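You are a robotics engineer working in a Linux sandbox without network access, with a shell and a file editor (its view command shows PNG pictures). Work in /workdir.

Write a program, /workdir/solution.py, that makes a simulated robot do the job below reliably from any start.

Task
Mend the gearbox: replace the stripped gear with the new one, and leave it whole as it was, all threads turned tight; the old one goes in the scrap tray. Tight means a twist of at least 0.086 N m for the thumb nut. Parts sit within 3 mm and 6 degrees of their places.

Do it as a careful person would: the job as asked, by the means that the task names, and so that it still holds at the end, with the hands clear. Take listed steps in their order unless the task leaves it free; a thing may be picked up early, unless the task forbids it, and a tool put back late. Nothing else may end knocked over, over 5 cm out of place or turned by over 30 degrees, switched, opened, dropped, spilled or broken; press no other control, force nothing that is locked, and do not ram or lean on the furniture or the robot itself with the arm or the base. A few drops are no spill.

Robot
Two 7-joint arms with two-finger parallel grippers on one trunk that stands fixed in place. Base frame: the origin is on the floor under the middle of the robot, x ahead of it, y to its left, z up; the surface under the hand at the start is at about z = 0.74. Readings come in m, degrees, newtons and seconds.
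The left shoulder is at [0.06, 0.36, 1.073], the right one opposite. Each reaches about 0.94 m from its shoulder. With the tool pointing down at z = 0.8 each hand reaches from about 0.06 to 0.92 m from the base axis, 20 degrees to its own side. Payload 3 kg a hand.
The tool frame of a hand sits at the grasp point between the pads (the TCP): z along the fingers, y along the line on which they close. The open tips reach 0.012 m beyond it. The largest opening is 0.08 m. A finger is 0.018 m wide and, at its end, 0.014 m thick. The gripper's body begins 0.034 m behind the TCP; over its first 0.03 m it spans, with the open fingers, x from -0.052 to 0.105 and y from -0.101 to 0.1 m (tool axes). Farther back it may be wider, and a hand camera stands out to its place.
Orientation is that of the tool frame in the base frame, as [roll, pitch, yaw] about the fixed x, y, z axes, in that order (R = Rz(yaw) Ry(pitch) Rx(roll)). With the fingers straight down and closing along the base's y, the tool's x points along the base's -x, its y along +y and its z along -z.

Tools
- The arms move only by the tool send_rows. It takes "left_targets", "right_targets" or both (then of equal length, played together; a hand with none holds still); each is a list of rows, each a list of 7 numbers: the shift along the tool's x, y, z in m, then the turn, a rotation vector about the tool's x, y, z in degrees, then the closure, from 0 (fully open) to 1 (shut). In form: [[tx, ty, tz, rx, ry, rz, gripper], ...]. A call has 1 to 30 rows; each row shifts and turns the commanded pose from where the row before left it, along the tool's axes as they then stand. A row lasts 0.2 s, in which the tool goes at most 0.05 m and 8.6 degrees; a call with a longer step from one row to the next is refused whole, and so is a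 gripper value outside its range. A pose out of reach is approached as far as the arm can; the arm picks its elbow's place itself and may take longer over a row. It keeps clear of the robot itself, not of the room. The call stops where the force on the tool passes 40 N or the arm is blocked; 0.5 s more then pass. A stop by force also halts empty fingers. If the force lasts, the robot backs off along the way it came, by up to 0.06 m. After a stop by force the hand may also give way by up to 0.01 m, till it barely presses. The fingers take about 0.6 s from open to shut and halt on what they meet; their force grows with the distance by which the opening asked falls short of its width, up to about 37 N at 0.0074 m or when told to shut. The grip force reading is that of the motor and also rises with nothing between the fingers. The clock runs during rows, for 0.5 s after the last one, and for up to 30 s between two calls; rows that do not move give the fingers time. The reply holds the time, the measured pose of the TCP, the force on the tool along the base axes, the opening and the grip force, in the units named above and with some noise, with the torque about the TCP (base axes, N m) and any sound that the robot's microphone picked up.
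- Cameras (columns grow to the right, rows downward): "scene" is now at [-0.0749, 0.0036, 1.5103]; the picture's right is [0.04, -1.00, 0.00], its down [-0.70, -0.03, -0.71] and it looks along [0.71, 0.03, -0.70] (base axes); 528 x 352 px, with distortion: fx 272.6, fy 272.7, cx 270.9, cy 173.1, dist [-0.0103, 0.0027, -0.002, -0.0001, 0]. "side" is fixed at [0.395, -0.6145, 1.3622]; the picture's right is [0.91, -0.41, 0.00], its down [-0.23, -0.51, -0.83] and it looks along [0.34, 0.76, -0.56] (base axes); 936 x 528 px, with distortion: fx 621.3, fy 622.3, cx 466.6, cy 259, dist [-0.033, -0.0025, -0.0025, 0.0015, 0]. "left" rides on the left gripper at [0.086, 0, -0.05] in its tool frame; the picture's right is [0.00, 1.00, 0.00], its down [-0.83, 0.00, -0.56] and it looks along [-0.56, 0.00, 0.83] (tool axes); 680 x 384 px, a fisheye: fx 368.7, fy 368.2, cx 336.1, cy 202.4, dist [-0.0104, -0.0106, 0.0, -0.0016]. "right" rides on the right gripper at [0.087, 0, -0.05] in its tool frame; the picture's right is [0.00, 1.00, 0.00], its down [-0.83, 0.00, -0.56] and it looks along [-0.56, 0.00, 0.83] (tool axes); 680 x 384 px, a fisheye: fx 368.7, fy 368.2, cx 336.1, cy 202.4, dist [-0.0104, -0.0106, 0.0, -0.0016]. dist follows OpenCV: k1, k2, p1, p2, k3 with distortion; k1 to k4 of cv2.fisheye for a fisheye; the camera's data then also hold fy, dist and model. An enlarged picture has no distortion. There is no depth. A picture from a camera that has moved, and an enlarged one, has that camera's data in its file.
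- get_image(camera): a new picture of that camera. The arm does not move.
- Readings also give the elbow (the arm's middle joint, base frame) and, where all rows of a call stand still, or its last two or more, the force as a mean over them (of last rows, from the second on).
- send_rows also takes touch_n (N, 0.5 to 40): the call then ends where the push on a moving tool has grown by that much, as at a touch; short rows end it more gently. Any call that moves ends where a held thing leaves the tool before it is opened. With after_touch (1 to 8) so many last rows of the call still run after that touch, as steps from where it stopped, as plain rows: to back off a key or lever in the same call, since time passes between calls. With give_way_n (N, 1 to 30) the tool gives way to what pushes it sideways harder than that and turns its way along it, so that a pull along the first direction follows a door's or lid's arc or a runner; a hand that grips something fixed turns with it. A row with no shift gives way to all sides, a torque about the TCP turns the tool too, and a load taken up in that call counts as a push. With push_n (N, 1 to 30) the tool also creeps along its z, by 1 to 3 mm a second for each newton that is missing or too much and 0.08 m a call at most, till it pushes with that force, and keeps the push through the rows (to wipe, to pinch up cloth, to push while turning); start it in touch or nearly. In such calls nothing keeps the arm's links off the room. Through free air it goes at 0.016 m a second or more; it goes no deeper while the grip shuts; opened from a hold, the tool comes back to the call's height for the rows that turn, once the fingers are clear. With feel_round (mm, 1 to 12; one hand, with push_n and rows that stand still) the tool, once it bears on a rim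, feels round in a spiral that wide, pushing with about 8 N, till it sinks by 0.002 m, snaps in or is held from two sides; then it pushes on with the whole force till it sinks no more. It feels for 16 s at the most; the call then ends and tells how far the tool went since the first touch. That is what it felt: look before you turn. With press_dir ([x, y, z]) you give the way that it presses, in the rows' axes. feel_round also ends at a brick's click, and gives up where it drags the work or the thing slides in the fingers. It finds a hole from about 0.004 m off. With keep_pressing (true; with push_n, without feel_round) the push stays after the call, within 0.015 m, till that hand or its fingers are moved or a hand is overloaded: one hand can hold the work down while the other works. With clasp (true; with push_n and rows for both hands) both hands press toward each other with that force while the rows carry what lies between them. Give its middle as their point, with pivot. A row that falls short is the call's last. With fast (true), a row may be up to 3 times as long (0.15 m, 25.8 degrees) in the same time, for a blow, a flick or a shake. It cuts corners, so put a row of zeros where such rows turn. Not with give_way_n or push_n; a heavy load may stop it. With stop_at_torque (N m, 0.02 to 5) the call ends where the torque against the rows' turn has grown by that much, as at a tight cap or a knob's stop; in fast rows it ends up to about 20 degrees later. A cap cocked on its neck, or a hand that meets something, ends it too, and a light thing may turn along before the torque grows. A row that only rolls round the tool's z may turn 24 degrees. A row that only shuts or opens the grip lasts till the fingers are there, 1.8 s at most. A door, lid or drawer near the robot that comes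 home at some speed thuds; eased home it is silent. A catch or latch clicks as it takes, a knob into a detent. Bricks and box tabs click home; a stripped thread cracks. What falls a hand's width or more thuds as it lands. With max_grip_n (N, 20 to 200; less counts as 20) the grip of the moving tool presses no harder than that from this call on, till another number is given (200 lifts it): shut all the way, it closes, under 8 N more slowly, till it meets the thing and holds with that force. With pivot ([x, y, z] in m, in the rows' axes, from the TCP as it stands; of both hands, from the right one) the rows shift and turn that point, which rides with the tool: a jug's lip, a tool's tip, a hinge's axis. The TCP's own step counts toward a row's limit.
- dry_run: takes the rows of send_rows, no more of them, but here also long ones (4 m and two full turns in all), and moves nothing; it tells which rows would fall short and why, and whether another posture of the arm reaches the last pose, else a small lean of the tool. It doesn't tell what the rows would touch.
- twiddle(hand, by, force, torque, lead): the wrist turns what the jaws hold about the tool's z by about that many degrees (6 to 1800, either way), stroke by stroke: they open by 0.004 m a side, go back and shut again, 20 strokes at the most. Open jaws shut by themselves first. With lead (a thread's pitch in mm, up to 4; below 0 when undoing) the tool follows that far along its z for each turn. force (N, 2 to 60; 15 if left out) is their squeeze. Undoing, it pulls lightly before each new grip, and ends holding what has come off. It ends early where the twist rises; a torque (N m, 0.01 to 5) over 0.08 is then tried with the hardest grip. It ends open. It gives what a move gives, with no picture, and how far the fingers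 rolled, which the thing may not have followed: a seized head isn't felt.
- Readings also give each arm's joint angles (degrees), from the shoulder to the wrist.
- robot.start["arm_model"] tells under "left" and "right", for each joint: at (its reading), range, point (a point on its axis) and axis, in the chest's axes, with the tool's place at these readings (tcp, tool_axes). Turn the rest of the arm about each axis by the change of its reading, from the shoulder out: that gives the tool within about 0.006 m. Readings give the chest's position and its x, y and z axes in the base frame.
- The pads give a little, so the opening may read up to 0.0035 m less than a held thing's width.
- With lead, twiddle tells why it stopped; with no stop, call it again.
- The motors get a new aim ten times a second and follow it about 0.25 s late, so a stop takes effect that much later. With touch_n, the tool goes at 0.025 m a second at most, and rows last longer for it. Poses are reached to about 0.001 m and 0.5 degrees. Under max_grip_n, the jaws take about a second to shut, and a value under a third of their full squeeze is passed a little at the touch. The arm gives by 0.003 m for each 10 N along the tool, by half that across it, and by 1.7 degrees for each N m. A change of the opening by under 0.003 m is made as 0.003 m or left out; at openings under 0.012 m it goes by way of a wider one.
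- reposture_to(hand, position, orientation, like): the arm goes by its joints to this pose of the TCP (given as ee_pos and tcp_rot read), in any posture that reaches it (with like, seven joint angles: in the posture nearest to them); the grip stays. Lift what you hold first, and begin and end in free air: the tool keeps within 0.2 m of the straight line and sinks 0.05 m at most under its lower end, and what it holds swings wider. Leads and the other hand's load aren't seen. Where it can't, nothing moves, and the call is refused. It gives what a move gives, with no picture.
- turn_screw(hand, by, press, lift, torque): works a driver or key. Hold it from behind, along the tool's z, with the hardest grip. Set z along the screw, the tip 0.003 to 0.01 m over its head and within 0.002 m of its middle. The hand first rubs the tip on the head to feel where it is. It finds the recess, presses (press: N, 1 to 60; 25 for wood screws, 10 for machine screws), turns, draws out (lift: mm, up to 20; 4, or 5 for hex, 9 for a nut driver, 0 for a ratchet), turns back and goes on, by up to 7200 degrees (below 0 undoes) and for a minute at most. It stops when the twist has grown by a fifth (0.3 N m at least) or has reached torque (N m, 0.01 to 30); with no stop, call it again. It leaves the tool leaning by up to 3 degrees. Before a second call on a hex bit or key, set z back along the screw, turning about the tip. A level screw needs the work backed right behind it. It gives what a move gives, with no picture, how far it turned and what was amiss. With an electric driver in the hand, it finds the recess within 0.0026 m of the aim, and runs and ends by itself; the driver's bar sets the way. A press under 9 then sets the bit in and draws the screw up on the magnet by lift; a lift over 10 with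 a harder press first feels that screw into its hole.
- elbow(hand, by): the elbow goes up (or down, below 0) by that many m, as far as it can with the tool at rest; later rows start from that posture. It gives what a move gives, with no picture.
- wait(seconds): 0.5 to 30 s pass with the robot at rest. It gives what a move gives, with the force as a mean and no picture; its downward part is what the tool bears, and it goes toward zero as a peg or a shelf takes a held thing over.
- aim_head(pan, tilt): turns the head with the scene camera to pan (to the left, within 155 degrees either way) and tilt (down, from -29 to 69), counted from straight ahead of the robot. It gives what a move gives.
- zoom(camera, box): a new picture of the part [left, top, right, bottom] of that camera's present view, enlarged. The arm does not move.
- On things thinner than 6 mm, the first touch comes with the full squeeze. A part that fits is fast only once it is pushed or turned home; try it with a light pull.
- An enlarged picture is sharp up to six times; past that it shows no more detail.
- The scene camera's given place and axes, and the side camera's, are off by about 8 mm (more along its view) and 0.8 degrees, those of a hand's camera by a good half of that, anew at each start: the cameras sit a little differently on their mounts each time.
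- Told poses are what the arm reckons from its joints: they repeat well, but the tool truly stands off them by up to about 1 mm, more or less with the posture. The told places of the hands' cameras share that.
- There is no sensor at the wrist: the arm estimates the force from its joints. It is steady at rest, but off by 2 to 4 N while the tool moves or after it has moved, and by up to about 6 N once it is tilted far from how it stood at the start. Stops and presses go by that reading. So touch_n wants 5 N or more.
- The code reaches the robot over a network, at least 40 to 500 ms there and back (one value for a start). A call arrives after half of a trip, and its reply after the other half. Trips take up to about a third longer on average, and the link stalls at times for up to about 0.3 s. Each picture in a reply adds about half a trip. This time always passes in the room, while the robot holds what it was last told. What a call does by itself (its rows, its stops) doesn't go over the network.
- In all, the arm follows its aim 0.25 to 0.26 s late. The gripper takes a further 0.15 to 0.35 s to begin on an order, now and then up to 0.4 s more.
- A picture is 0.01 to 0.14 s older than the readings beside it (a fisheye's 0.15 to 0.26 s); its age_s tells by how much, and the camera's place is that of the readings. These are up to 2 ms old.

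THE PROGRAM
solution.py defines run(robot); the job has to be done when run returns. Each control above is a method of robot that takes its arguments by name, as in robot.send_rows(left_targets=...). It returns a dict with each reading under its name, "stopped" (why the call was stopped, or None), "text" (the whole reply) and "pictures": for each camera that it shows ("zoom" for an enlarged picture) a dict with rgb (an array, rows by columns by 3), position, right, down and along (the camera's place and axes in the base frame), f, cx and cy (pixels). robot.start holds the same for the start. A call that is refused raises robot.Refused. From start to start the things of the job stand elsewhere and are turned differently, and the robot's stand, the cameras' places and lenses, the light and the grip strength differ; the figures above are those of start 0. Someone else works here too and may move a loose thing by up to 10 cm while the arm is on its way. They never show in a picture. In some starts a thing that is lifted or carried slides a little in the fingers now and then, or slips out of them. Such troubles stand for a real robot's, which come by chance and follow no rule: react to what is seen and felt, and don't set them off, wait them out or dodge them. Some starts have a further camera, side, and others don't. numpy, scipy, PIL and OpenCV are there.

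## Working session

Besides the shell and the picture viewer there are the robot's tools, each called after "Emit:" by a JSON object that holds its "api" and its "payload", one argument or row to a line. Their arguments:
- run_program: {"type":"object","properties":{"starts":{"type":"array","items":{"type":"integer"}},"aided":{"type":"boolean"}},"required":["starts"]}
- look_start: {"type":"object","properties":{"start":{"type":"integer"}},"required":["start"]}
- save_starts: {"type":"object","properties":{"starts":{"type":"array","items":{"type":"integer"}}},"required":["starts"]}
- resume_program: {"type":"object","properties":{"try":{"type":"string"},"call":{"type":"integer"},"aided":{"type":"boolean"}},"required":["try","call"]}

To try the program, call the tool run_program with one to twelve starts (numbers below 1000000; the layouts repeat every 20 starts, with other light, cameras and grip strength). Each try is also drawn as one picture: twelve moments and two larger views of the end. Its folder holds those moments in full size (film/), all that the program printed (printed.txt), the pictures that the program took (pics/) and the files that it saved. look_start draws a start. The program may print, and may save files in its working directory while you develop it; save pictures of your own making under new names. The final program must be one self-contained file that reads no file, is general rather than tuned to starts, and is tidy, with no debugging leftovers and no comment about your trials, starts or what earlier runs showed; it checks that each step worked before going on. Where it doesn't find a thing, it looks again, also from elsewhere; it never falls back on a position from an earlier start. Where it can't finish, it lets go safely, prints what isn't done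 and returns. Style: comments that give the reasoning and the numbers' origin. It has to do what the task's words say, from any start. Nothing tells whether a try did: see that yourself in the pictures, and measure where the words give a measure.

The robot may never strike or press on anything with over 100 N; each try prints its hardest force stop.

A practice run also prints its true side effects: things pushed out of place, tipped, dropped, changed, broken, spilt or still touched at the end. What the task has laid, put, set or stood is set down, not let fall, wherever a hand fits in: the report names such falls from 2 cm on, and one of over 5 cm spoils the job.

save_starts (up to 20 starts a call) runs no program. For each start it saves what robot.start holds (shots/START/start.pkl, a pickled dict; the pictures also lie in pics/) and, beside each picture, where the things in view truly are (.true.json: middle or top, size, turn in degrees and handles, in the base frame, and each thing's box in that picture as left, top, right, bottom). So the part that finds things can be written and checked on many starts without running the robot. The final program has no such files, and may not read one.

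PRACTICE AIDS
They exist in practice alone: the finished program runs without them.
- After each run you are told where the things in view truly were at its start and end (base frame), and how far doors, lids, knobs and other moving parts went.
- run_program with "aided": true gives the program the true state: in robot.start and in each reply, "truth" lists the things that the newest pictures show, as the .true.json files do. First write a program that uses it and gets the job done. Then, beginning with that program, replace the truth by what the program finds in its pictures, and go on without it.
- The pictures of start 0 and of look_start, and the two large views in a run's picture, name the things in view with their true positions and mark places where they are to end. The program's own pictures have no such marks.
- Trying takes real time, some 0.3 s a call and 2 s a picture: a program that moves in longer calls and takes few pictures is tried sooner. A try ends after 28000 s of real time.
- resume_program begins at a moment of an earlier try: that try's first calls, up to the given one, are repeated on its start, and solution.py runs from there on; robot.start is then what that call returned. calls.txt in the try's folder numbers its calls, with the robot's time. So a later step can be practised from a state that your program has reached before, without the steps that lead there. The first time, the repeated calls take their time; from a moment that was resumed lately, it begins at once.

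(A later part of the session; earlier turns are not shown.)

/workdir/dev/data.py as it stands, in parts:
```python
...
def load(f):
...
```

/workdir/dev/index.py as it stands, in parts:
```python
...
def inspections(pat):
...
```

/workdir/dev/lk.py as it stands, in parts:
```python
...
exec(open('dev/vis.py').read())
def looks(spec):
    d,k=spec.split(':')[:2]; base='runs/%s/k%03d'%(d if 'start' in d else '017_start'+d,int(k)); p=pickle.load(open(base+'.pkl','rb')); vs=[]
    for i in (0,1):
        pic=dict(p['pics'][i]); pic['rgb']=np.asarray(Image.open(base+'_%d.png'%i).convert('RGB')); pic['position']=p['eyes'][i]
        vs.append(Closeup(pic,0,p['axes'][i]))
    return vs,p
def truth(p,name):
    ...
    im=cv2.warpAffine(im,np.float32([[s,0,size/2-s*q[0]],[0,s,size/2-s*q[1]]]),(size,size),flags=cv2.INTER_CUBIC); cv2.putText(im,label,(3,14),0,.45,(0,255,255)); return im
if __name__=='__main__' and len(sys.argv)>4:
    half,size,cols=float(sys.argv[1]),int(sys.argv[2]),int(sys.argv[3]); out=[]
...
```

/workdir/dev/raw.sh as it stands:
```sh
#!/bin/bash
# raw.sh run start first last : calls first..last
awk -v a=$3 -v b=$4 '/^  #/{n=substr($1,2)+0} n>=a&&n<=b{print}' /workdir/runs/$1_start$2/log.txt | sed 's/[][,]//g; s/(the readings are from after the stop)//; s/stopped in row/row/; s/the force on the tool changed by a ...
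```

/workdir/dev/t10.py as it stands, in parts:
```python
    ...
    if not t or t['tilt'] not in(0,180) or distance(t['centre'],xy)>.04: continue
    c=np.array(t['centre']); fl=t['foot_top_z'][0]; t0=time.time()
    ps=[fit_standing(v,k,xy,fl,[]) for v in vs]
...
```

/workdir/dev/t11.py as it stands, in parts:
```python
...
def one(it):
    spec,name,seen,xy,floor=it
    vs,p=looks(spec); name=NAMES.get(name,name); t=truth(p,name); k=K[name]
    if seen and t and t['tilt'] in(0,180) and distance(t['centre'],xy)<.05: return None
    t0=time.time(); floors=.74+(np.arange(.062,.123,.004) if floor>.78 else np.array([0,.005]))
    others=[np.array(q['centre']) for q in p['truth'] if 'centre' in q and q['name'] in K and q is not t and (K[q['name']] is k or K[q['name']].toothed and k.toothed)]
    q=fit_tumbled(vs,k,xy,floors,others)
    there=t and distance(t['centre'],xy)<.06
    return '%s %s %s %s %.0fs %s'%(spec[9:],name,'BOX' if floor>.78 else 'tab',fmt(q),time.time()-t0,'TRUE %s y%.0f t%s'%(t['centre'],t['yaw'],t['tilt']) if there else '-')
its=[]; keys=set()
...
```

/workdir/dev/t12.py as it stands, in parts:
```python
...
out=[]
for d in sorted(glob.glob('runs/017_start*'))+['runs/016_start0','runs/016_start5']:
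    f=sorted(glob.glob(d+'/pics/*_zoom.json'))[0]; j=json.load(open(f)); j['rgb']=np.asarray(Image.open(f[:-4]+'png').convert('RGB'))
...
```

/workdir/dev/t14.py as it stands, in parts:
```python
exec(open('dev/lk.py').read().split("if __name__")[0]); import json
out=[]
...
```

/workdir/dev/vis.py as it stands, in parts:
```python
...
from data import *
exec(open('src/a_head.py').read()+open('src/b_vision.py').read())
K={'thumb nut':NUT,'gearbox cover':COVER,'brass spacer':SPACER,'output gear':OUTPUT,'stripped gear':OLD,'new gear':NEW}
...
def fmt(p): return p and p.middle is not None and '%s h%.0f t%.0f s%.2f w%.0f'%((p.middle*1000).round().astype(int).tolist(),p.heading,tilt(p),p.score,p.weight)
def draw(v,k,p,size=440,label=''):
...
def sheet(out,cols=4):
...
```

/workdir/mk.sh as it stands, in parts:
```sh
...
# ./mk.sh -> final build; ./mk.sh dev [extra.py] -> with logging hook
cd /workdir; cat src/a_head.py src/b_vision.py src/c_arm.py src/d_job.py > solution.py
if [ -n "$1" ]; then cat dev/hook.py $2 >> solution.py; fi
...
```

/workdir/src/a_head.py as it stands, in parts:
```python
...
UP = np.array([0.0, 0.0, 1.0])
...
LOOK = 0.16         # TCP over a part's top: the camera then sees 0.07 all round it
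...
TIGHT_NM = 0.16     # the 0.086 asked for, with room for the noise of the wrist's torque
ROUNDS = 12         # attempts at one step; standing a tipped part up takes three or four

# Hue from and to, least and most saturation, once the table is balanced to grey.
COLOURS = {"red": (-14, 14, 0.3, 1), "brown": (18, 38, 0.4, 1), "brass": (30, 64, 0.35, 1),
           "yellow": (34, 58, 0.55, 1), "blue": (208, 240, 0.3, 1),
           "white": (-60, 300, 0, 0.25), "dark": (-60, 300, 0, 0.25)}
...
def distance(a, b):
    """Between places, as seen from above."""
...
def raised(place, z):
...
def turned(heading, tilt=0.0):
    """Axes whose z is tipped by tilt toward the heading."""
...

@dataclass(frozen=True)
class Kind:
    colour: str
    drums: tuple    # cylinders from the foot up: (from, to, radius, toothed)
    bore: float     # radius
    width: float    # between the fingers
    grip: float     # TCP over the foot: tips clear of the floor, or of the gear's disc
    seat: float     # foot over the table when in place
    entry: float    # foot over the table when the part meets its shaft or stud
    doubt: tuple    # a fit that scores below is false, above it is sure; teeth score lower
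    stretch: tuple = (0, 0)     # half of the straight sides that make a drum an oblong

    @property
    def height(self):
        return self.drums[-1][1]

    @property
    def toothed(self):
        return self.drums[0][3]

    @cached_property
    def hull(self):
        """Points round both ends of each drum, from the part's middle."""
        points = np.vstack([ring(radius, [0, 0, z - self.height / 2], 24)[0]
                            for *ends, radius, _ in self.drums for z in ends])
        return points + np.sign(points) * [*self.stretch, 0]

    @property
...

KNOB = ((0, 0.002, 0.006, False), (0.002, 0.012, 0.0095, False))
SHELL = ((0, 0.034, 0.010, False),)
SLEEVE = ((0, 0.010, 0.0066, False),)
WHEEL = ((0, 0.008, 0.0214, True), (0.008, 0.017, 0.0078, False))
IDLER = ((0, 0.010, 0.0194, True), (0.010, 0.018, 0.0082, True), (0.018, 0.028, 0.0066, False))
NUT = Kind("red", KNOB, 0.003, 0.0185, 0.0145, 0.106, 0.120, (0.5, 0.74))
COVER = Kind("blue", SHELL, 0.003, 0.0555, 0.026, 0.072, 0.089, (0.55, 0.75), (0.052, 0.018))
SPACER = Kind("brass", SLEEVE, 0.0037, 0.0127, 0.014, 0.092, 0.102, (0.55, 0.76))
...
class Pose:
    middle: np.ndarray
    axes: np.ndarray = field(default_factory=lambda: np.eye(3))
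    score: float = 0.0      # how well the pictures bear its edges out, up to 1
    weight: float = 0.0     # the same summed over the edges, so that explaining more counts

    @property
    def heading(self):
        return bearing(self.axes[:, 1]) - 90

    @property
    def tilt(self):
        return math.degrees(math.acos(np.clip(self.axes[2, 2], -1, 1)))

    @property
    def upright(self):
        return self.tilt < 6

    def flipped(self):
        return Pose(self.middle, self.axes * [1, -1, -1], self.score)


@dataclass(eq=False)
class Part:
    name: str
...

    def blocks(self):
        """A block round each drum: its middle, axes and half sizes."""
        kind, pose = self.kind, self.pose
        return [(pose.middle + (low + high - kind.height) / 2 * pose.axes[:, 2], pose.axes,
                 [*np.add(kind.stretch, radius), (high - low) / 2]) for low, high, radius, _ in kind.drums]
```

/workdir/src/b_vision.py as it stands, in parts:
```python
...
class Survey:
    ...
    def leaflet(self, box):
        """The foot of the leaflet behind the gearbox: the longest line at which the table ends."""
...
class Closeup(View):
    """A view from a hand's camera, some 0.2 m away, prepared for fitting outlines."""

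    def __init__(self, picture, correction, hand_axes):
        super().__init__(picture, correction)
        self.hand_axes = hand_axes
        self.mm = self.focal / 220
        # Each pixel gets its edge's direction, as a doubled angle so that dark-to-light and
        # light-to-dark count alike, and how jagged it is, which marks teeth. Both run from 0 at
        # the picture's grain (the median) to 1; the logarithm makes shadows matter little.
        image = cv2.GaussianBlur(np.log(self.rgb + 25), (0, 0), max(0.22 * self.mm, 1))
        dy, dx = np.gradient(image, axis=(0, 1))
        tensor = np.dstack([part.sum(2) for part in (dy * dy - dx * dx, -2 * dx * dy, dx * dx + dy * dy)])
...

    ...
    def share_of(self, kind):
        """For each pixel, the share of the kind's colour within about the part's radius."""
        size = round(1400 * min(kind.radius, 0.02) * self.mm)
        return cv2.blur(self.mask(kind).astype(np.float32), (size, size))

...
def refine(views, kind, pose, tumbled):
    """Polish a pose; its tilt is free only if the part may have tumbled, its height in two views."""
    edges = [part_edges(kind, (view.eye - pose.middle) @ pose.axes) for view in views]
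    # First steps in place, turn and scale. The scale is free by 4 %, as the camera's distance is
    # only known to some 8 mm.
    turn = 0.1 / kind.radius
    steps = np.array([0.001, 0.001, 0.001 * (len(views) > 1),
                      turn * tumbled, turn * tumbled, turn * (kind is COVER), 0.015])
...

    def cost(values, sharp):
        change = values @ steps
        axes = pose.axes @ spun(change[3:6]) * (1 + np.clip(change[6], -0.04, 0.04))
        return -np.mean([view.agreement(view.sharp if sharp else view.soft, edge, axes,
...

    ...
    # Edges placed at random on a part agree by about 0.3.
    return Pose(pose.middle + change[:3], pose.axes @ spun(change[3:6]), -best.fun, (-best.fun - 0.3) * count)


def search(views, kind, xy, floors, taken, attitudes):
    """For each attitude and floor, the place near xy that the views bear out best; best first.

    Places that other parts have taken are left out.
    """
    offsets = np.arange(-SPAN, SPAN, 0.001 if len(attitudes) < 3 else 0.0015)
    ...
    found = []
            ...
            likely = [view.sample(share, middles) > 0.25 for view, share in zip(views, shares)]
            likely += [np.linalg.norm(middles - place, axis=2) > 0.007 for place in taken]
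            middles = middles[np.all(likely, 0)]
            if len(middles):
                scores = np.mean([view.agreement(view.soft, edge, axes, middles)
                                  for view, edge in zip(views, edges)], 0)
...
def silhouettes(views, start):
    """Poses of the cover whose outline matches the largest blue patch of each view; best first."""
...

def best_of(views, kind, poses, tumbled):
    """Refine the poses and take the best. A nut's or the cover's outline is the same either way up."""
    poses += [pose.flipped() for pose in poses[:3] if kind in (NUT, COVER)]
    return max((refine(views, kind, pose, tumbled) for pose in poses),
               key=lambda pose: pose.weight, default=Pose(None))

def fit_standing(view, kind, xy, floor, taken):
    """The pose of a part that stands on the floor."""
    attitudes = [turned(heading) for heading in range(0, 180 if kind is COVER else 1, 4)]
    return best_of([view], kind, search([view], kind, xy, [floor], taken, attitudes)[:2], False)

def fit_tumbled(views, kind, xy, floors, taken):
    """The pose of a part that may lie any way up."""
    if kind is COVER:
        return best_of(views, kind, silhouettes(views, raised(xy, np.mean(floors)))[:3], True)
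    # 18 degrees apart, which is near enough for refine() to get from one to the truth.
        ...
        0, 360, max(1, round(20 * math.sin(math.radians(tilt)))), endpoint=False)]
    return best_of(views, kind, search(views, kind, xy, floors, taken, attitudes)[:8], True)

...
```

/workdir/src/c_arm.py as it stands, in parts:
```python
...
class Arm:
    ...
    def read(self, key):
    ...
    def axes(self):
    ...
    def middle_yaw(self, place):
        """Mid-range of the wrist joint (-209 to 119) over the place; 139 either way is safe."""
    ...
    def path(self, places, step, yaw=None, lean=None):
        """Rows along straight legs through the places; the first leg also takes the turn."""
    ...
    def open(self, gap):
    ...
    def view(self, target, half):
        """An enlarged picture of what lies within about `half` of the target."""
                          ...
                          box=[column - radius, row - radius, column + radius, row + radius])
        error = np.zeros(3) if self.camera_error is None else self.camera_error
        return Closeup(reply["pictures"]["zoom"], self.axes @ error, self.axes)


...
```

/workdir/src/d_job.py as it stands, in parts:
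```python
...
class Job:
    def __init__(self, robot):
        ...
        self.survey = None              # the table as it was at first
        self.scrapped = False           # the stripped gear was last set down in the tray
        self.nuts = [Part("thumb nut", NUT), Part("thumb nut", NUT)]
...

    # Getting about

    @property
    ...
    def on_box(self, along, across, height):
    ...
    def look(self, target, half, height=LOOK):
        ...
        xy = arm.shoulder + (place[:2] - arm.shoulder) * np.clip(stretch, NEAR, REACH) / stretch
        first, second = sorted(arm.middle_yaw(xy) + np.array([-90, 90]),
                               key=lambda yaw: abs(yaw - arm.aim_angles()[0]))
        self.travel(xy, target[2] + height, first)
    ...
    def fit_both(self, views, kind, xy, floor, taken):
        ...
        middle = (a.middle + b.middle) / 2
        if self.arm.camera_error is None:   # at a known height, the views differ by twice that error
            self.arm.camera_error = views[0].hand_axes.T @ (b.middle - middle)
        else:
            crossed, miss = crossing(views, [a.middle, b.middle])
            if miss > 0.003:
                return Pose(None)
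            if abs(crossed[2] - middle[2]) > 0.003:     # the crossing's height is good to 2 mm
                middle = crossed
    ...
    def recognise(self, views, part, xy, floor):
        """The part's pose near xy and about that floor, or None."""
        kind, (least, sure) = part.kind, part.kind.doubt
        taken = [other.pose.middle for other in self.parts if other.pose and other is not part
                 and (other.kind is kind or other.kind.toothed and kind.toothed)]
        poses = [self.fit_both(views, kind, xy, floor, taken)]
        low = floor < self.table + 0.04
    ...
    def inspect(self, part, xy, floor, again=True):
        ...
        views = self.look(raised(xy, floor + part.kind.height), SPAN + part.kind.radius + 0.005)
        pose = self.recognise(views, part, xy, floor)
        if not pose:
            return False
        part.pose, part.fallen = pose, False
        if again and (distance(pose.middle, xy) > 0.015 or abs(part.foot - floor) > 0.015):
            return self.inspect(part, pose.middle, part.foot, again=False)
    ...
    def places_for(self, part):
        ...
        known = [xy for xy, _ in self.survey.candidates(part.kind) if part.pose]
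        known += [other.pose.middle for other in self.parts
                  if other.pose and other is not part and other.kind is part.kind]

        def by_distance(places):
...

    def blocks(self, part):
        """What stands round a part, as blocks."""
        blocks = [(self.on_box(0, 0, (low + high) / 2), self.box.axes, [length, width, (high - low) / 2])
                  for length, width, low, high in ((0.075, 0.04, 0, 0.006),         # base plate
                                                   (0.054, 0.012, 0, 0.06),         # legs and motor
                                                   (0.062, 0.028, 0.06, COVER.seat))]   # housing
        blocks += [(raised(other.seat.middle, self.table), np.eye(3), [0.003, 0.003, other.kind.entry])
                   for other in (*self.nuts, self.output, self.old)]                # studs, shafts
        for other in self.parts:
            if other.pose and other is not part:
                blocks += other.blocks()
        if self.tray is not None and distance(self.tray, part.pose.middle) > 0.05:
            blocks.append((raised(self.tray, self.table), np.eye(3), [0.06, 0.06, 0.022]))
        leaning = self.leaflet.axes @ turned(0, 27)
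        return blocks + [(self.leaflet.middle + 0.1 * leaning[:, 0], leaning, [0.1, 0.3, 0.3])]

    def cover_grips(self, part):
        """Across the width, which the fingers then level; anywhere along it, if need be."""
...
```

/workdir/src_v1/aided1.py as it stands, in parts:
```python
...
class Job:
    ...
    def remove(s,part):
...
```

View /workdir/m.png

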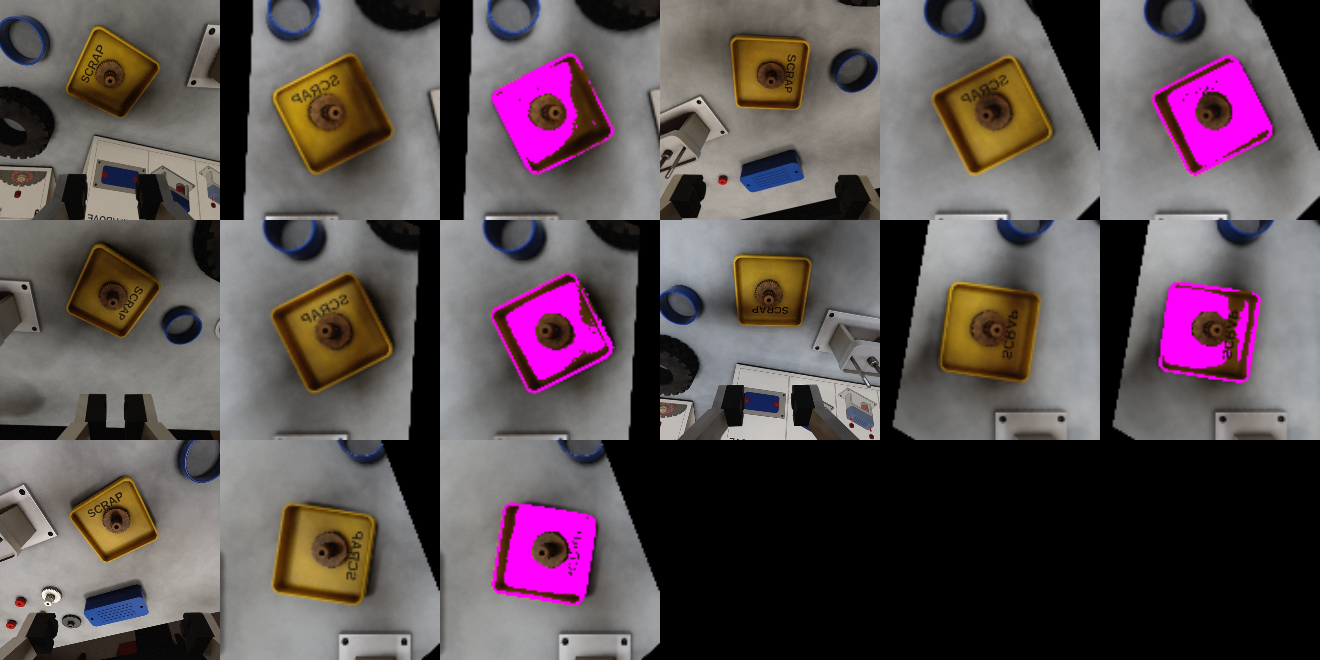

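```bash
cd /workdir && grep -n "yellow" src_v1/*.py | cut -c1-200; python - <<'E'
import re
s=open('src/a_head.py').read()
s=s.replace('''"yellow": (34, 58, 0.55, 1), "blue": (208, 240, 0.3, 1),''','''"yellow": (20, 58, 0.55, 1), "blue": (205, 260, 0.2, 1),''')
s=s.replace('''# Hue from and to, least and most saturation, once the table is balanced to grey.
''','''# Hue from and to, least and most saturation, once the table is balanced to grey. The bands are
# wide enough for yellow in the shade, which turns orange, and for blue under a lamp's glare.
''')
s=s.replace('''    def blocks(self):
        """A block round each drum: its middle, axes and half sizes."""
        kind, pose = self.kind, self.pose
        return [(pose.middle + (low + high - kind.height) / 2 * pose.axes[:, 2], pose.axes,
                 [*np.add(kind.stretch, radius), (high - low) / 2]) for low, high, radius, _ in kind.drums]''','''    def blocks(self):
        kind, pose = self.kind, self.pose
        return [Block(pose.middle + (low + high - kind.height) / 2 * pose.axes[:, 2], pose.axes,
                      (*kind.stretch, (high - low) / 2), radius) for low, high, radius, _ in kind.drums]''')
s=s.replace('''@dataclass(eq=False)
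class Part:''','''@dataclass
class Block:
    """Room that is taken: a box, widened by a radius round its upright edges."""
    middle: np.ndarray
    axes: np.ndarray
    half: tuple
    radius: float = 0.0

    def gap(self, points):
        """How far each point is outside; below 0 is inside."""
        over = np.abs((points - self.middle) @ self.axes) - self.half
        aside = distance(np.maximum(over, 0), 0 * UP) + np.minimum(over[..., :2].max(-1), 0)
        return np.maximum(aside - self.radius, over[..., 2])


def gaps(points, blocks):
    """How near the points come to each block."""
    return np.array([block.gap(points).min() for block in blocks])


def vacant(middles, blocks):
    """Whether a part's middle can be there; the smallest part is 0.01 high."""
    return np.all([block.gap(middles) > 0.003 for block in blocks], 0) & np.isfinite(middles[..., 0])


@dataclass(eq=False)
class Part:''')
open('src/a_head.py','w').write(s)

s=open('src/c_arm.py').read()
s=re.sub(r'def gaps\(points, blocks\):.*?\n\n\n','',s,flags=re.S)
open('src/c_arm.py','w').write(s)

s=open('src/b_vision.py').read()
s=s.replace("min(kind.radius, 0.02) * self.mm","min(kind.radius, 0.035) * self.mm")
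s=s.replace('''    """For each attitude and floor, the place near xy that the views bear out best; best first.

    Places that other parts have taken are left out.
    """''','''    """For each attitude and floor, the vacant place near xy that the views bear out best; best first."""''')
s=s.replace('''            likely += [np.linalg.norm(middles - place, axis=2) > 0.007 for place in taken]
            middles = middles[np.all(likely, 0)]
''','''            middles = middles[np.all(likely, 0)]
            middles = middles[vacant(middles, taken)]
''')
s=s.replace('''def best_of(views, kind, poses, tumbled):''','''def best_of(views, kind, poses, taken, tumbled):''')
s=s.replace('''    return max((refine(views, kind, pose, tumbled) for pose in poses),
               key=lambda pose: pose.weight, default=Pose(None))''','''    poses = [refine(views, kind, pose, tumbled) for pose in poses]
    return max((pose for pose in poses if vacant(pose.middle, taken)),
               key=lambda pose: pose.weight, default=Pose(None))''')
s=s.replace("attitudes)[:2], False)","attitudes)[:2], taken, False)").replace("np.mean(floors)))[:3], True)","np.mean(floors)))[:3], [], True)").replace("attitudes)[:8], True)","attitudes)[:8], taken, True)")
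open('src/b_vision.py','w').write(s)

s=open('src/d_job.py').read()
s=s.replace('''        taken = [other.pose.middle for other in self.parts if other.pose and other is not part
                 and (other.kind is kind or other.kind.toothed and kind.toothed)]
''','''        taken = [block for other in self.others(part) for block in other.blocks()]
''')
s=s.replace('''        known += [other.pose.middle for other in self.parts
                  if other.pose and other is not part and other.kind is part.kind]
''','''        known += [other.pose.middle for other in self.others(part) if other.kind is part.kind]
''')
s=s.replace('''    # Getting about
''','''    def others(self, part):
        """The other parts, as far as their places are known."""
        return [other for other in self.parts if other.pose and other is not part]

    # Getting about
''')
old=s[s.index('    def blocks(self, part):'):s.index('    def cover_grips')]
new='''    def blocks(self, part):
        """What stands round a part."""
        blocks = [Block(self.on_box(0, 0, (low + high) / 2), self.box.axes, (length, width, (high - low) / 2))
                  for length, width, low, high in ((0.075, 0.04, 0, 0.006),             # base plate
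                                                   (0.054, 0.012, 0, 0.06),             # legs and motor
                                                   (0.062, 0.028, 0.06, COVER.seat))]   # housing
        blocks += [Block(raised(other.seat.middle, self.table), np.eye(3), (0, 0, other.kind.entry), 0.003)
                   for other in (*self.nuts, self.output, self.old)]                    # studs, shafts
        blocks += [block for other in self.others(part) for block in other.blocks()]
        if self.tray is not None and distance(self.tray, part.pose.middle) > 0.05:
            blocks.append(Block(raised(self.tray, self.table), np.eye(3), (0, 0, 0.022), 0.065))
        leaning = self.leaflet.axes @ turned(0, 27)
        return blocks + [Block(self.leaflet.middle + 0.1 * leaning[:, 0], leaning, (0.1, 0.3, 0.3))]

'''
s=s.replace(old,new)
s=s.replace('''        for other in self.parts:
            if other.pose and other is not part:
                clear = np.minimum(clear, distance(places, other.pose.middle) - other.kind.radius)
''','''        for other in self.others(part):
            clear = np.minimum(clear, distance(places, other.pose.middle) - other.kind.radius)
''')
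s=s.replace('''        first, second = sorted(arm.middle_yaw(xy) + np.array([-90, 90]),
''','''        twist = (0, 40, -40)[self.misses % 3]   # after a miss, so that glare and shadows fall elsewhere
        first, second = sorted(arm.middle_yaw(xy) + twist + np.array([-90, 90]),
''')
s=s.replace('''        pose = self.recognise(views, part, xy, floor)
        if not pose:
            return False
''','''        pose = self.recognise(views, part, xy, floor)
        if not pose:
            self.misses += 1
            return False
''')
s=s.replace('''        self.scrapped = False           #''','''        self.misses = 0                 # close looks that showed nothing
        self.scrapped = False           #''')
open('src/d_job.py','w').write(s)
E
grep -n "gaps(" src/d_job.py
```

```text
src_v1/a_head.py:37:           "yellow": (34, 58, 0.55, 1), "blue": (208, 240, 0.3, 1),
src_v1/b_vision.py:87:        """The middle of the yellow tray (0.1 square, so 0.01 m2), or None."""
src_v1/b_vision.py:88:        found = self.blobs("yellow", 0.008, 0.015)
339:            room = gaps(grip.sweep(), blocks)
391:            return (np.maximum(-gaps(edges + shifts[1:] * way, blocks), 0).sum() + arm.shortfall(end)
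396:        yaw = max(arm.middle_yaw(place) + np.arange(-135, 136, 15), key=lambda yaw: gaps(
```

```bash
cd /workdir && python - <<'E'
s=open('src/a_head.py').read()
s=s.replace('''    return np.all([block.gap(middles) > 0.003 for block in blocks], 0) & np.isfinite(middles[..., 0])
''','''    free = np.ones(middles.shape[:-1], bool)
    for block in blocks:
        free &= block.gap(middles) > 0.003
    return free
''')
open('src/a_head.py','w').write(s)
s=open('src/d_job.py').read()
s=s.replace('''        taken = [block for other in self.others(part) for block in other.blocks()]
        poses''','''        # No part is inside another, except that the hollow cover goes over them.
        taken = [block for other in self.others(part) for block in other.blocks() if kind is not COVER]
        poses''')
open('src/d_job.py','w').write(s)
E
cat > dev/t15.py <<'E'
# replays Job.recognise on logged looks, other parts taken from the truth
exec(open('dev/lk.py').read().split("if __name__")[0]); exec(open('src/c_arm.py').read()+open('src/d_job.py').read()); from index import *
from multiprocessing import Pool
import types
def replay(it):
    spec,name,seen,xy,floor=it; vs,p=looks(spec); name=NAMES.get(name,name); t=truth(p,name); k=K[name]
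    j=Job.__new__(Job); j.table=p['table']; j.box=True; j.arm=types.SimpleNamespace(camera_error=np.zeros(3))
    part=Part(name,k,Pose(np.array([*xy,floor]),turned(90)))
    lost=t if t and not (k is NUT and spec in WRONG) else None
    j.parts=[part]+[Part(q['name'],K[q['name']],Pose(np.array(q['centre']),turned(q['yaw']))) for q in p['truth'] if 'centre' in q and q['name'] in K and q is not lost and q['tilt']==0]
    t0=time.time(); q=j.recognise(vs,part,np.array(xy),floor); dt=time.time()-t0
    there=lost and distance(t['centre'],xy)<.05
    err=q and t and math.dist(q.middle,t['centre'])
    ok=(q and lost and err<.0035 and (abs(q.tilt-t['tilt'])<12 or k is SPACER)) or (not q and not there)
    return ok,'%s %s fl %.3f %s %.0fs %s'%(spec,name,floor,fmt(q),dt,'TRUE %s y%.0f t%s'%(t['centre'],t['yaw'],t['tilt']) if t else '-'),name,q.score if q and ok else None
WRONG=['019_start25:%d'%k for k in range(25,60)]+['019_start29:%d'%k for k in range(28,60)]
if __name__=='__main__':
    its=[it for pat in sys.argv[1].split(',') for it in inspections(pat) if int(it[0].split(':')[1])>3 and (len(sys.argv)<3 or it[0].split(':')[1] in sys.argv[2:])]
    sc={}
    with Pool(2) as P:
        for ok,txt,name,s in P.imap(replay,its):
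            if not ok or len(sys.argv)>2: print('OK ' if ok else 'BAD',txt.replace('[','').replace(']','').replace(',',''),flush=True)
            if s: sc.setdefault(name,[]).append(s)
    print(len(its),{n:(len(v),np.percentile(v,[0,10,50]).round(2).tolist()) for n,v in sc.items()})
E
export OMP_NUM_THREADS=1; python dev/t15.py 019_start23 7 8;  python dev/t15.py 019_start33 23 27; python dev/t15.py 017_start14 26; python dev/t15.py 019_start25,019_start29 25 26 28 29 31
```

```text
BAD 019_start23:7 thumb nut fl 0.839 597 -40 849 h-105 t85 s0.74 w23 2s TRUE 0.594 -0.041 0.855 y168 t90
OK  019_start23:8 thumb nut fl 0.830 594 -41 855 h77 t93 s0.68 w31 2s TRUE 0.594 -0.041 0.855 y168 t90
2 {'thumb nut': (1, [0.68, 0.68, 0.68])}
OK  019_start33:23 gearbox cover fl 0.741 468 138 758 h-270 t0 s0.63 w0 2s TRUE 0.468 0.139 0.757 y-90 t0
BAD 019_start33:27 gearbox cover fl 0.741 None 1s TRUE 0.516 0.103 0.757 y-90 t0
2 {'gearbox cover': (1, [0.63, 0.63, 0.63])}
OK  017_start14:26 gearbox cover fl 0.740 394 163 757 h-270 t0 s0.97 w0 1s TRUE 0.394 0.164 0.757 y-90 t0
1 {'gearbox cover': (1, [0.97, 0.97, 0.97])}
BAD 019_start25:26 thumb nut fl 0.846 591 106 866 h24 t58 s0.53 w24 2s TRUE 0.592 0.107 0.852 y-50 t0
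BAD 019_start25:28 thumb nut fl 0.846 590 106 867 h24 t62 s0.53 w24 2s TRUE 0.592 0.107 0.852 y-49 t0
BAD 019_start25:29 thumb nut fl 0.837 590 106 865 h26 t62 s0.57 w28 2s TRUE 0.592 0.107 0.852 y-49 t0
BAD 019_start25:31 thumb nut fl 0.846 590 106 866 h26 t62 s0.54 w25 2s TRUE 0.592 0.107 0.852 y-49 t0
OK  019_start29:25 thumb nut fl 0.740 538 251 746 h0 t0 s0.92 w0 0s TRUE 0.537 0.252 0.746 y77 t0
OK  019_start29:26 thumb nut fl 0.740 595 177 746 h0 t0 s0.92 w0 0s TRUE 0.594 0.178 0.746 y0 t0
BAD 019_start29:29 thumb nut fl 0.846 742 155 865 h27 t61 s0.55 w27 2s TRUE 0.742 0.157 0.852 y21 t0
BAD 019_start29:31 thumb nut fl 0.845 742 155 866 h27 t61 s0.55 w26 2s TRUE 0.742 0.157 0.852 y20 t0
8 {'thumb nut': (2, [0.92, 0.92, 0.92])}
```

```bash
cd /workdir && cat > dev/t16.py <<'E'
exec(open('dev/lk.py').read().split("if __name__")[0])
out=[]
for spec in('019_start33:23','019_start33:27'):
    vs,p=looks(spec); t=truth(p,'gearbox cover'); xy=p['target']
    for v in vs:
        q=fit_standing(v,COVER,xy,.7407,[]); print(spec,fmt(q),'mm',round(v.mm,2),'grain',np.median(np.abs(v.sharp[...,:2])).round(3)); out.append(draw(v,COVER,q,330))
        r=refine([v],COVER,Pose(np.array(t['centre']),turned(90)),False); print('  from truth',fmt(r)); out.append(draw(v,COVER,r,330))
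    print([fmt(q) for q in silhouettes(vs,raised(xy,.745))[:3]], fmt(fit_tumbled(vs,COVER,xy,[.74,.745],[])))
sheet(out,4)
E
python dev/t16.py
```

```text
019_start33:23 [468, 137, 758] h-270 t0 s0.64 w61 mm 2.34 grain 0.055
  from truth [469, 137, 757] h-270 t0 s0.69 w69
019_start33:23 [467, 138, 758] h-270 t0 s0.67 w65 mm 2.34 grain 0.054
  from truth [467, 138, 757] h-270 t0 s0.75 w80
['[468, 138, 750] h-113 t91 s-66.03 w0', '[468, 138, 750] h-111 t90 s-66.04 w0', '[468, 138, 750] h-162 t90 s-66.05 w0'] [466, 139, 746] h-126 t95 s0.48 w28
019_start33:27 [515, 101, 758] h-270 t0 s0.63 w58 mm 2.34 grain 0.055
  from truth [517, 105, 757] h89 t0 s0.60 w53
019_start33:27 [518, 96, 758] h-91 t180 s0.54 w31 mm 2.34 grain 0.054
  from truth [515, 104, 757] h90 t0 s0.62 w57
['[515, 103, 750] h45 t89 s-65.99 w0', '[515, 103, 750] h45 t89 s-65.99 w0', '[515, 103, 750] h45 t89 s-65.99 w0'] [516, 102, 741] h-131 t92 s0.52 w34
```

View /workdir/m.png

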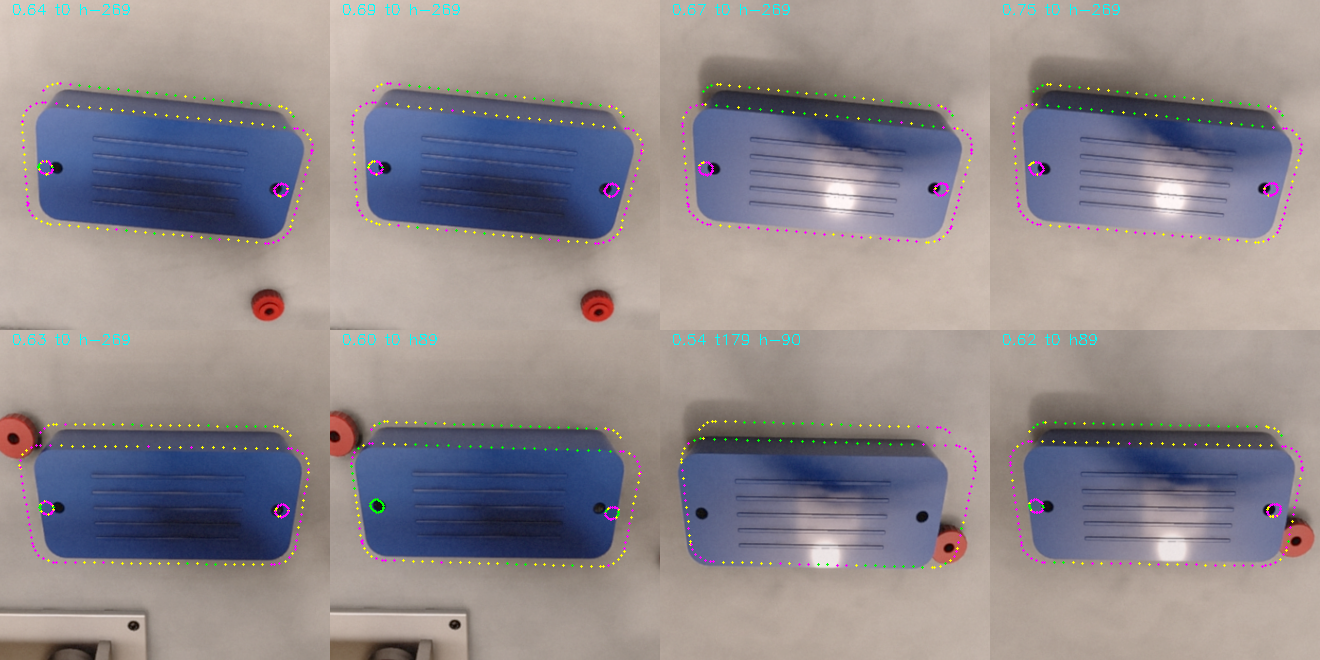

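```bash
cd /workdir && python - <<'E'
s=open('src/b_vision.py').read()
s=s.replace("np.clip(change[6], -0.04, 0.04)","np.clip(change[6], -SLACK, SLACK)")
s=s.replace("-best.fun, (-best.fun - 0.3) * count)","-best.fun, (-best.fun - 0.3) * count,\n                1 + change[6])")
open('src/b_vision.py','w').write(s)
s=open('src/a_head.py').read()
s=s.replace("so that explaining more counts\n","so that explaining more counts\n    scale: float = 1.0      # how much larger it looks than it should\n").replace("ROUNDS = 12 ","SLACK = 0.04\nROUNDS = 12 ")
open('src/a_head.py','w').write(s)
E
cat > dev/t17.py <<'E'
exec(open('dev/lk.py').read().split("if __name__")[0]); from index import *
from multiprocessing import Pool
SLACK=.15
def one(d):
    res={}; k=None; seen=set()
    for l in open(d+'/log.txt'):
        if l.startswith('  LOOK'): k=int(l.split()[1][1:])
        m=re.match(r'SEEN (.*?) (left|right) at',l)
        if m and k not in seen and l.rstrip().endswith('tilt 0'):
            seen.add(k); name=NAMES.get(m.group(1),m.group(1)); key=(m.group(2),name)
            if len(res.get(key,[]))>=4: continue
            vs,p=looks('%s:%d'%(d.split('/')[-1],k)); t=truth(p,name); kind=K[name]
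            for v in vs:
                q=fit_standing(v,kind,t['centre'],t['foot_top_z'][0],[])
                if q.score>.6: res.setdefault(key,[]).append(q.scale)
    return '\n'.join('%s %s '%(d[-7:],h)+' '.join('%s %s'%(n[-5:],[round((x-1)*100) for x in v]) for (hh,n),v in res.items() if hh==h).replace(',','') for h in('left','right'))
with Pool(2) as P:
    for r in P.imap(one,sorted(glob.glob('runs/019_start*'))+sorted(glob.glob('runs/017_start*'))[:6]): print(r,flush=True)
E
OMP_NUM_THREADS=1 python dev/t17.py
```

```text
start20 left b nut [3 1 4 3] cover [-1 0 -1 -1] pacer [1 2 3 3]  gear [0 -1 -3 0]  gear [-4 -5]
start20 right b nut [2 2]  gear [0 -1 -3 -2]
start22 left b nut [1 -2]
start22 right b nut [2 1 0 2] cover [-2 -1 -2 -2] pacer [-1 3 3 1]  gear [-1 -2 -2 -3]  gear [-2 -3 -5 -4]  gear [-4 -3]
start23 left b nut [4 -1]
start23 right b nut [5 3 3 4] cover [0 1 1 1] pacer [4 6 6 3]  gear [3 2 2 1]  gear [-2 0 -3 -3]  gear [-3 -3]
start24 left b nut [7 3 6 4] cover [0 1 1 0] pacer [3 3 4 2]  gear [1 0 0 1]  gear [-2 -1 -2 0]  gear [-2 -2]
start24 right b nut [2 2]  gear [-1 -2]
start25 left b nut [3 0 1 2] cover [-2 -1 -1 -2] pacer [0 1 2 -1]  gear [-1 -2 -3 -3]  gear [-5 -4 -4 -3]  gear [-4 -5 -4 -1]
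start25 right b nut [3 3]
start26 left b nut [4 2 4 3] cover [0 0] pacer [3 3 3 0]  gear [4 -1]
start26 right b nut [4 1 -2 3]  gear [-1 -1 -2 0]  gear [-3 -4]  gear [-3 -1] pacer [2 1] cover [-1 -1]
start29 left b nut [-1 3 0 1] cover [-3 -3 -3 -3] pacer [0 1 1 -1]  gear [-4 -4 -4 -5]  gear [-6 -4 -3 -5]  gear [-4 -4]
start29 right b nut [1 2]  gear [-3 -3]
start31 left b nut [5 1 2 2] cover [-1 0 0 0] pacer [3 2 3 2]  gear [3 -1 0 -4]  gear [-2 -3 -3 -3]  gear [-3 -3]
start31 right b nut [6 4]
start33 left b nut [6 4 4 5] cover [1 2 2 1] pacer [5 5 5 5]  gear [5 1]  gear [-1 0 1 2]
start33 right b nut [-4 -5]  gear [-8 -7]  gear [-7 -8] pacer [-3 -5] cover [-6 -6]
start35 left b nut [5 6 6 8] cover [4 4 4 4] pacer [5 8 9 7]  gear [4 2 2 5]  gear [2 0 2 1]
start35 right b nut [3 6]  gear [1 3 0 2]
start38 left b nut [3 5 5 3]  gear [-1 -2 -1 -2]  gear [-2 -3]
start38 right b nut [3 5 3 5] cover [1 1 1 1] pacer [2 6 6 2]  gear [1 0]
start39 left b nut [-1 2 1 1] cover [-3 -2 -2 -2] pacer [0 0 1 2]  gear [1 -3 -2 -3]  gear [-5 -6 -6 -4]  gear [-6 -6]
start39 right b nut [-1 1]
_start1 left b nut [3 4]
_start1 right b nut [1 0 0 1] cover [-2 -2 -2 -2] pacer [-1 -1 1 1]  gear [-2 -4 -4 -2]  gear [-5 -3 -3 -3]  gear [-4 -3]
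start10 left b nut [5 1 2 4] cover [-2 -1 -1 -1] pacer [2 2 -1 3]  gear [-2 0 -3 -1]  gear [-4 -3]  gear [-3 -4 -3 -2]
start10 right b nut [2 0]
start12 left b nut [6 5]
start12 right b nut [6 4 6 4] cover [1 1 1 1] pacer [6 2 6 8]  gear [2 1 0 2]  gear [0 2 -1 2]  gear [-1 0 -1 -2]
start14 left b nut [4 -1 2 2] cover [-1 -1 -1 -1] pacer [2 1 2 2]  gear [-2 1 -1 -3]  gear [-5 -4 -3 -4]  gear [-4 -4 -4 -5]
start14 right b nut [4 4]
start15 left b nut [-1 2 0 2] cover [-3 -3 -3 -3] pacer [-1 0 0 0]  gear [-3 -2 -2 -4]  gear [-5 -5]
start15 right b nut [0 3]  gear [-1 -1 -1 -1]
start16 left b nut [6 3 5 4] cover [1 2]
start16 right b nut [4 5]
```

```bash
cd /workdir && python - <<'E'
s=open('src/a_head.py').read()
s=s.replace("SLACK = 0.04\n","")
s=s.replace("KNOB = ((0, 0.002, 0.006, False), (0.002, 0.012, 0.0095, False))","KNOB = ((0, 0.002, 0.006, False), (0.002, 0.012, 0.0098, False))")
s=s.replace("SLEEVE = ((0, 0.010, 0.0066, False),)","SLEEVE = ((0, 0.010, 0.0068, False),)")
s=s.replace("((0, 0.008, 0.0214, True)","((0, 0.008, 0.0212, True)").replace("((0, 0.010, 0.0194, True)","((0, 0.010, 0.0189, True)")
open('src/a_head.py','w').write(s)
s=open('src/b_vision.py').read()
s=s.replace('''    def __init__(self, picture, correction, hand_axes):
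        super().__init__(picture, correction)
        self.hand_axes = hand_axes
''','''    def __init__(self, picture, hand_axes, camera_error):
        super().__init__(picture, 0 if camera_error is None else hand_axes @ camera_error)
        self.hand_axes = hand_axes
        # How far off the picture's scale may be: the camera's told distance can err by 0.02.
        self.slack = 0.12 if camera_error is None else 0.04
''')
s=s.replace('''    # First steps in place, turn and scale. The scale is free by 4 %, as the camera's distance is
    # only known to some 8 mm.
    turn = 0.1 / kind.radius
''','''    turn, slack = 0.1 / kind.radius, views[0].slack
    # First steps in place, turn and scale.
''')
s=s.replace("np.clip(change[6], -SLACK, SLACK)","np.clip(change[6], -slack, slack)")
s=s.replace("                1 + change[6])","                1 + np.clip(change[6], -slack, slack))")
open('src/b_vision.py','w').write(s)
s=open('src/c_arm.py').read()
s=s.replace('''        error = np.zeros(3) if self.camera_error is None else self.camera_error
        return Closeup(reply["pictures"]["zoom"], self.axes @ error, self.axes)
''','''        return Closeup(reply["pictures"]["zoom"], self.axes, self.camera_error)
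''')
open('src/c_arm.py','w').write(s)
s=open('src/d_job.py').read()
s=s.replace('''        if self.arm.camera_error is None:   # at a known height, the views differ by twice that error
            self.arm.camera_error = views[0].hand_axes.T @ (b.middle - middle)
''','''        if self.arm.camera_error is None:
            # At a known height the views differ by twice the camera's error across the line of
            # sight, and the part's size tells the error along it.
            sight = np.mean([(view.eye - middle) @ view.hand_axes for view in views], 0)
            self.arm.camera_error = ((b.middle - middle) @ views[0].hand_axes
                                     + (2 / (a.scale + b.scale) - 1) * sight)
''')
s=s.replace('''        # No part is inside another, except that the hollow cover goes over them.
        taken = [block for other in self.others(part) for block in other.blocks() if kind is not COVER]
''','''        # No part is inside another, save that the cover goes over them, and no nut is over the other.
        taken = [block for other in self.others(part) for block in other.blocks() if kind is not COVER]
        taken += [Block(other.pose.middle, np.eye(3), (0, 0, 0.03), kind.radius)
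                  for other in self.others(part) if other.kind is kind]
''')
open('src/d_job.py','w').write(s)

s=open('dev/lk.py').read()
s=s.replace("vs.append(Closeup(pic,0,p['axes'][i]))","vs.append(Closeup(pic,p['axes'][i],CAL.get((d,arm_of(d,int(k))),np.zeros(3))))")
s=s.replace("def looks(spec):","""import re,functools,os
CAL=pickle.load(open('dev/cal.pkl','rb')) if os.path.exists('dev/cal.pkl') else {}
@functools.lru_cache(None)
def _arms(d):
    out={}; a=None
    for l in open('runs/%s/log.txt'%(d if 'start' in d else '017_start'+d)):
        if ' zoom ' in l: a=l.split()[2]
        if l.startswith('  LOOK'): out[int(l.split()[1][1:])]=a
    return out
def arm_of(d,k): return _arms(d)[k]
def looks(spec):""")
open('dev/lk.py','w').write(s)
s=open('dev/t15.py').read()
s=s.replace("            if s: sc","            if s: sc")
open('dev/t15.py','w').write(s)
E
cat > dev/cal.py <<'E'
# along-sight calibration for logged runs made before it existed (017, 019)
import os; os.path.exists('dev/cal.pkl') and os.remove('dev/cal.pkl')
exec(open('dev/lk.py').read().split("if __name__")[0]); from index import *
C={}
for spec,name,seen,xy,floor in inspections('01[79]_start*'):
    d,k=spec.split(':'); key=(d,arm_of(d,int(k)))
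    if key in C or not seen: continue
    vs,p=looks(spec)
    for v in vs: v.slack=.12
    a,b=(fit_standing(v,NUT,xy,floor,[]) for v in vs); m=(a.middle+b.middle)/2
    C[key]=(2/(a.scale+b.scale)-1)*np.mean([(v.eye-m)@v.hand_axes for v in vs],0); print(d[-7:],key[1][0],round((a.scale-1)*100),round((b.scale-1)*100),'%.2f'%min(a.score,b.score),end=' | ')
pickle.dump(C,open('dev/cal.pkl','wb'))
E
export OMP_NUM_THREADS=1; python dev/cal.py; echo; sed -i 's/^SLACK=.15//; s/            for v in vs:$/            for v in vs:\n                v.slack=.15/' dev/t17.py; python dev/t17.py | sed 's/ gear//g'
```

```text
_start1 l 0 1 0.90 | _start1 r -2 -3 0.88 | start10 r -1 -2 0.91 | start10 l 3 -2 0.91 | start12 l 3 2 0.90 | start12 r 3 2 0.90 | start14 r 2 1 0.86 | start14 l 0 -4 0.90 | start15 r -2 1 0.87 | start15 l -4 -1 0.89 | start16 r 1 2 0.88 | start16 l 3 0 0.90 | start17 r 3 3 0.90 | start17 l 0 0 0.91 | start19 r 4 2 0.90 | start19 l -1 -2 0.91 | _start4 r -1 1 0.88 | _start4 l -1 1 0.89 | _start6 r 0 1 0.84 | _start6 l -3 -7 0.90 | _start7 l 2 2 0.91 | _start7 r 0 -2 0.92 | _start8 l 0 -4 0.92 | _start8 r 4 0 0.89 | start20 r -1 0 0.89 | start20 l 1 -1 0.91 | start22 l -1 -2 0.91 | start22 r -1 -2 0.91 | start23 l 2 -4 0.90 | start23 r 2 0 0.91 | start24 r -1 0 0.84 | start24 l 4 0 0.91 | start25 r 1 1 0.89 | start25 l 0 -3 0.89 | start26 r 1 -1 0.92 | start26 l 2 0 0.90 | start29 r -2 0 0.87 | start29 l -4 0 0.91 | start31 r 3 2 0.88 | start31 l 2 -2 0.90 | start33 r -6 -7 0.90 | start33 l 3 1 0.90 | start35 r 0 3 0.91 | start35 l 2 3 0.91 | start38 l 0 2 0.89 | start38 r 0 2 0.89 | start39 r -4 -2 0.88 | start39 l -4 -2 0.90 | 
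start20 left b nut [1 -1 0 0] cover [-1 0 -1 -1] pacer [-2 -1 1 -2]  [3 0 -2 0]  [-3 -3]
start20 right b nut [0 0]  [2 0 -2 -1]
start22 left b nut [0 0]
start22 right b nut [1 -1 -1 0] cover [-1 0 0 0] pacer [-2 4 3 -1]  [0 0 0 -1]  [-1 -1 -2 -3]  [-2 -1]
start23 left b nut [3 -3]
start23 right b nut [1 -1 0 0] cover [-1 0 0 0] pacer [-2 2 2 0]  [1 1 1 1]  [-1 -1 -2 -3]  [-2 -3]
start24 left b nut [2 -2 -1 0] cover [-2 -1 -1 -1] pacer [-2 -1 -1 -3]  [0 -1 -1 0]  [-3 -2 -2 -1]  [-3 -3]
start24 right b nut [0 1]  [0 -1]
start25 left b nut [2 -1 0 2] cover [0 0 0 0] pacer [0 1 2 -2]  [2 1 0 -1]  [-2 -2 -1 -1]  [-1 -2 -2 1]
start25 right b nut [0 0]
start26 left b nut [1 -1 1 0] cover [-1 -1] pacer [0 -1 0 -3]  [0 -1]
start26 right b nut [1 -1 -4 1]  [-1 -1 -2 -1]  [-3 -3]  [-2 -1] pacer [0 -1] cover [-1 -1]
start29 left b nut [-2 2 -1 1] cover [-1 -1 -1 -1] pacer [0 0 2 -2]  [-1 -1 -1 -2]  [-3 -2 -1 -3]  [-2 -2]
start29 right b nut [-1 1]  [-2 -2]
start31 left b nut [2 -2 -1 -1] cover [-1 -1 -1 -1] pacer [-2 -1 0 -2]  [3 -1 0 -3]  [-2 -3 -2 -2]  [-3 -3]
start31 right b nut [1 -1]
start33 left b nut [1 -1 0 1] cover [-1 0 0 -1] pacer [0 0 0 -2]  [2 0]  [-1 -1 0 1]
start33 right b nut [0 -1]  [-2 0]  [0 0] pacer [2 -1] cover [0 0]
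start35 left b nut [-1 0 0 3] cover [2 1 1 1] pacer [0 2 4 -1]  [2 2 0 2]  [0 -1 0 -1]
start35 right b nut [-1 1]  [-1 1 -1 0]
start38 left b nut [-1 1 1 0]  [-2 -2 -1 -2]  [-2 -3]
start38 right b nut [-1 1 -1 0] cover [0 0 0 0] pacer [-1 2 2 -1]  [0 0]
start39 left b nut [-1 1 2 0] cover [0 1 1 1] pacer [1 0 1 -1]  [4 0 1 1]  [-2 -2 -2 -1]  [-2 -2]
start39 right b nut [-1 1]
_start1 left b nut [1 0]
_start1 right b nut [1 0 0 0] cover [0 0 0 0] pacer [-1 -1 1 1]  [1 -1 0 2]  [-1 0 0 1]  [-1 0]
start10 left b nut [2 -2 -1 1] cover [-2 -2 -2 -2] pacer [0 0 -3 0]  [-2 0 -3 -2]  [-3 -3]  [-2 -4 -3 -1]
start10 right b nut [1 -1]
start12 left b nut [1 0]
start12 right b nut [1 -1 0 -1] cover [-1 -1 -1 -1] pacer [1 -2 1 4]  [-1 -1 -2 1]  [0 0 -3 0]  [-3 -2 -2 -3]
start14 left b nut [2 -2 1 1] cover [0 0 0 0] pacer [1 -1 1 1]  [1 3 1 0]  [-2 -2 -1 -1]  [-1 -2 -2 -2]
start14 right b nut [0 0]
start15 left b nut [-1 1 0 1] cover [0 -1 -1 -1] pacer [-1 -2 0 0]  [0 0 0 -1]  [-2 -3]
start15 right b nut [-2 2]  [0 1 0 0]
start16 left b nut [1 -1 0 0] cover [-1 0]
start16 right b nut [0 0]
```

```bash
cd /workdir && export OMP_NUM_THREADS=1; timeout 570 python dev/t15.py '019_start*' | cut -c1-130
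```

```text
BAD 019_start23:7 thumb nut fl 0.839 596 -40 850 h-105 t86 s0.72 w22 2s TRUE 0.594 -0.041 0.855 y168 t90
BAD 019_start23:8 thumb nut fl 0.830 596 -42 851 h75 t94 s0.65 w29 2s TRUE 0.594 -0.041 0.855 y168 t90
BAD 019_start25:26 thumb nut fl 0.846 585 122 847 h-256 t89 s0.52 w31 2s TRUE 0.592 0.107 0.852 y-50 t0
290 {'thumb nut': (73, [0.71, 0.89, 0.9]), 'gearbox cover': (36, [0.65, 0.82, 0.93]), 'brass spacer': (36, [0.86, 0.88, 0.92]), 'o
```

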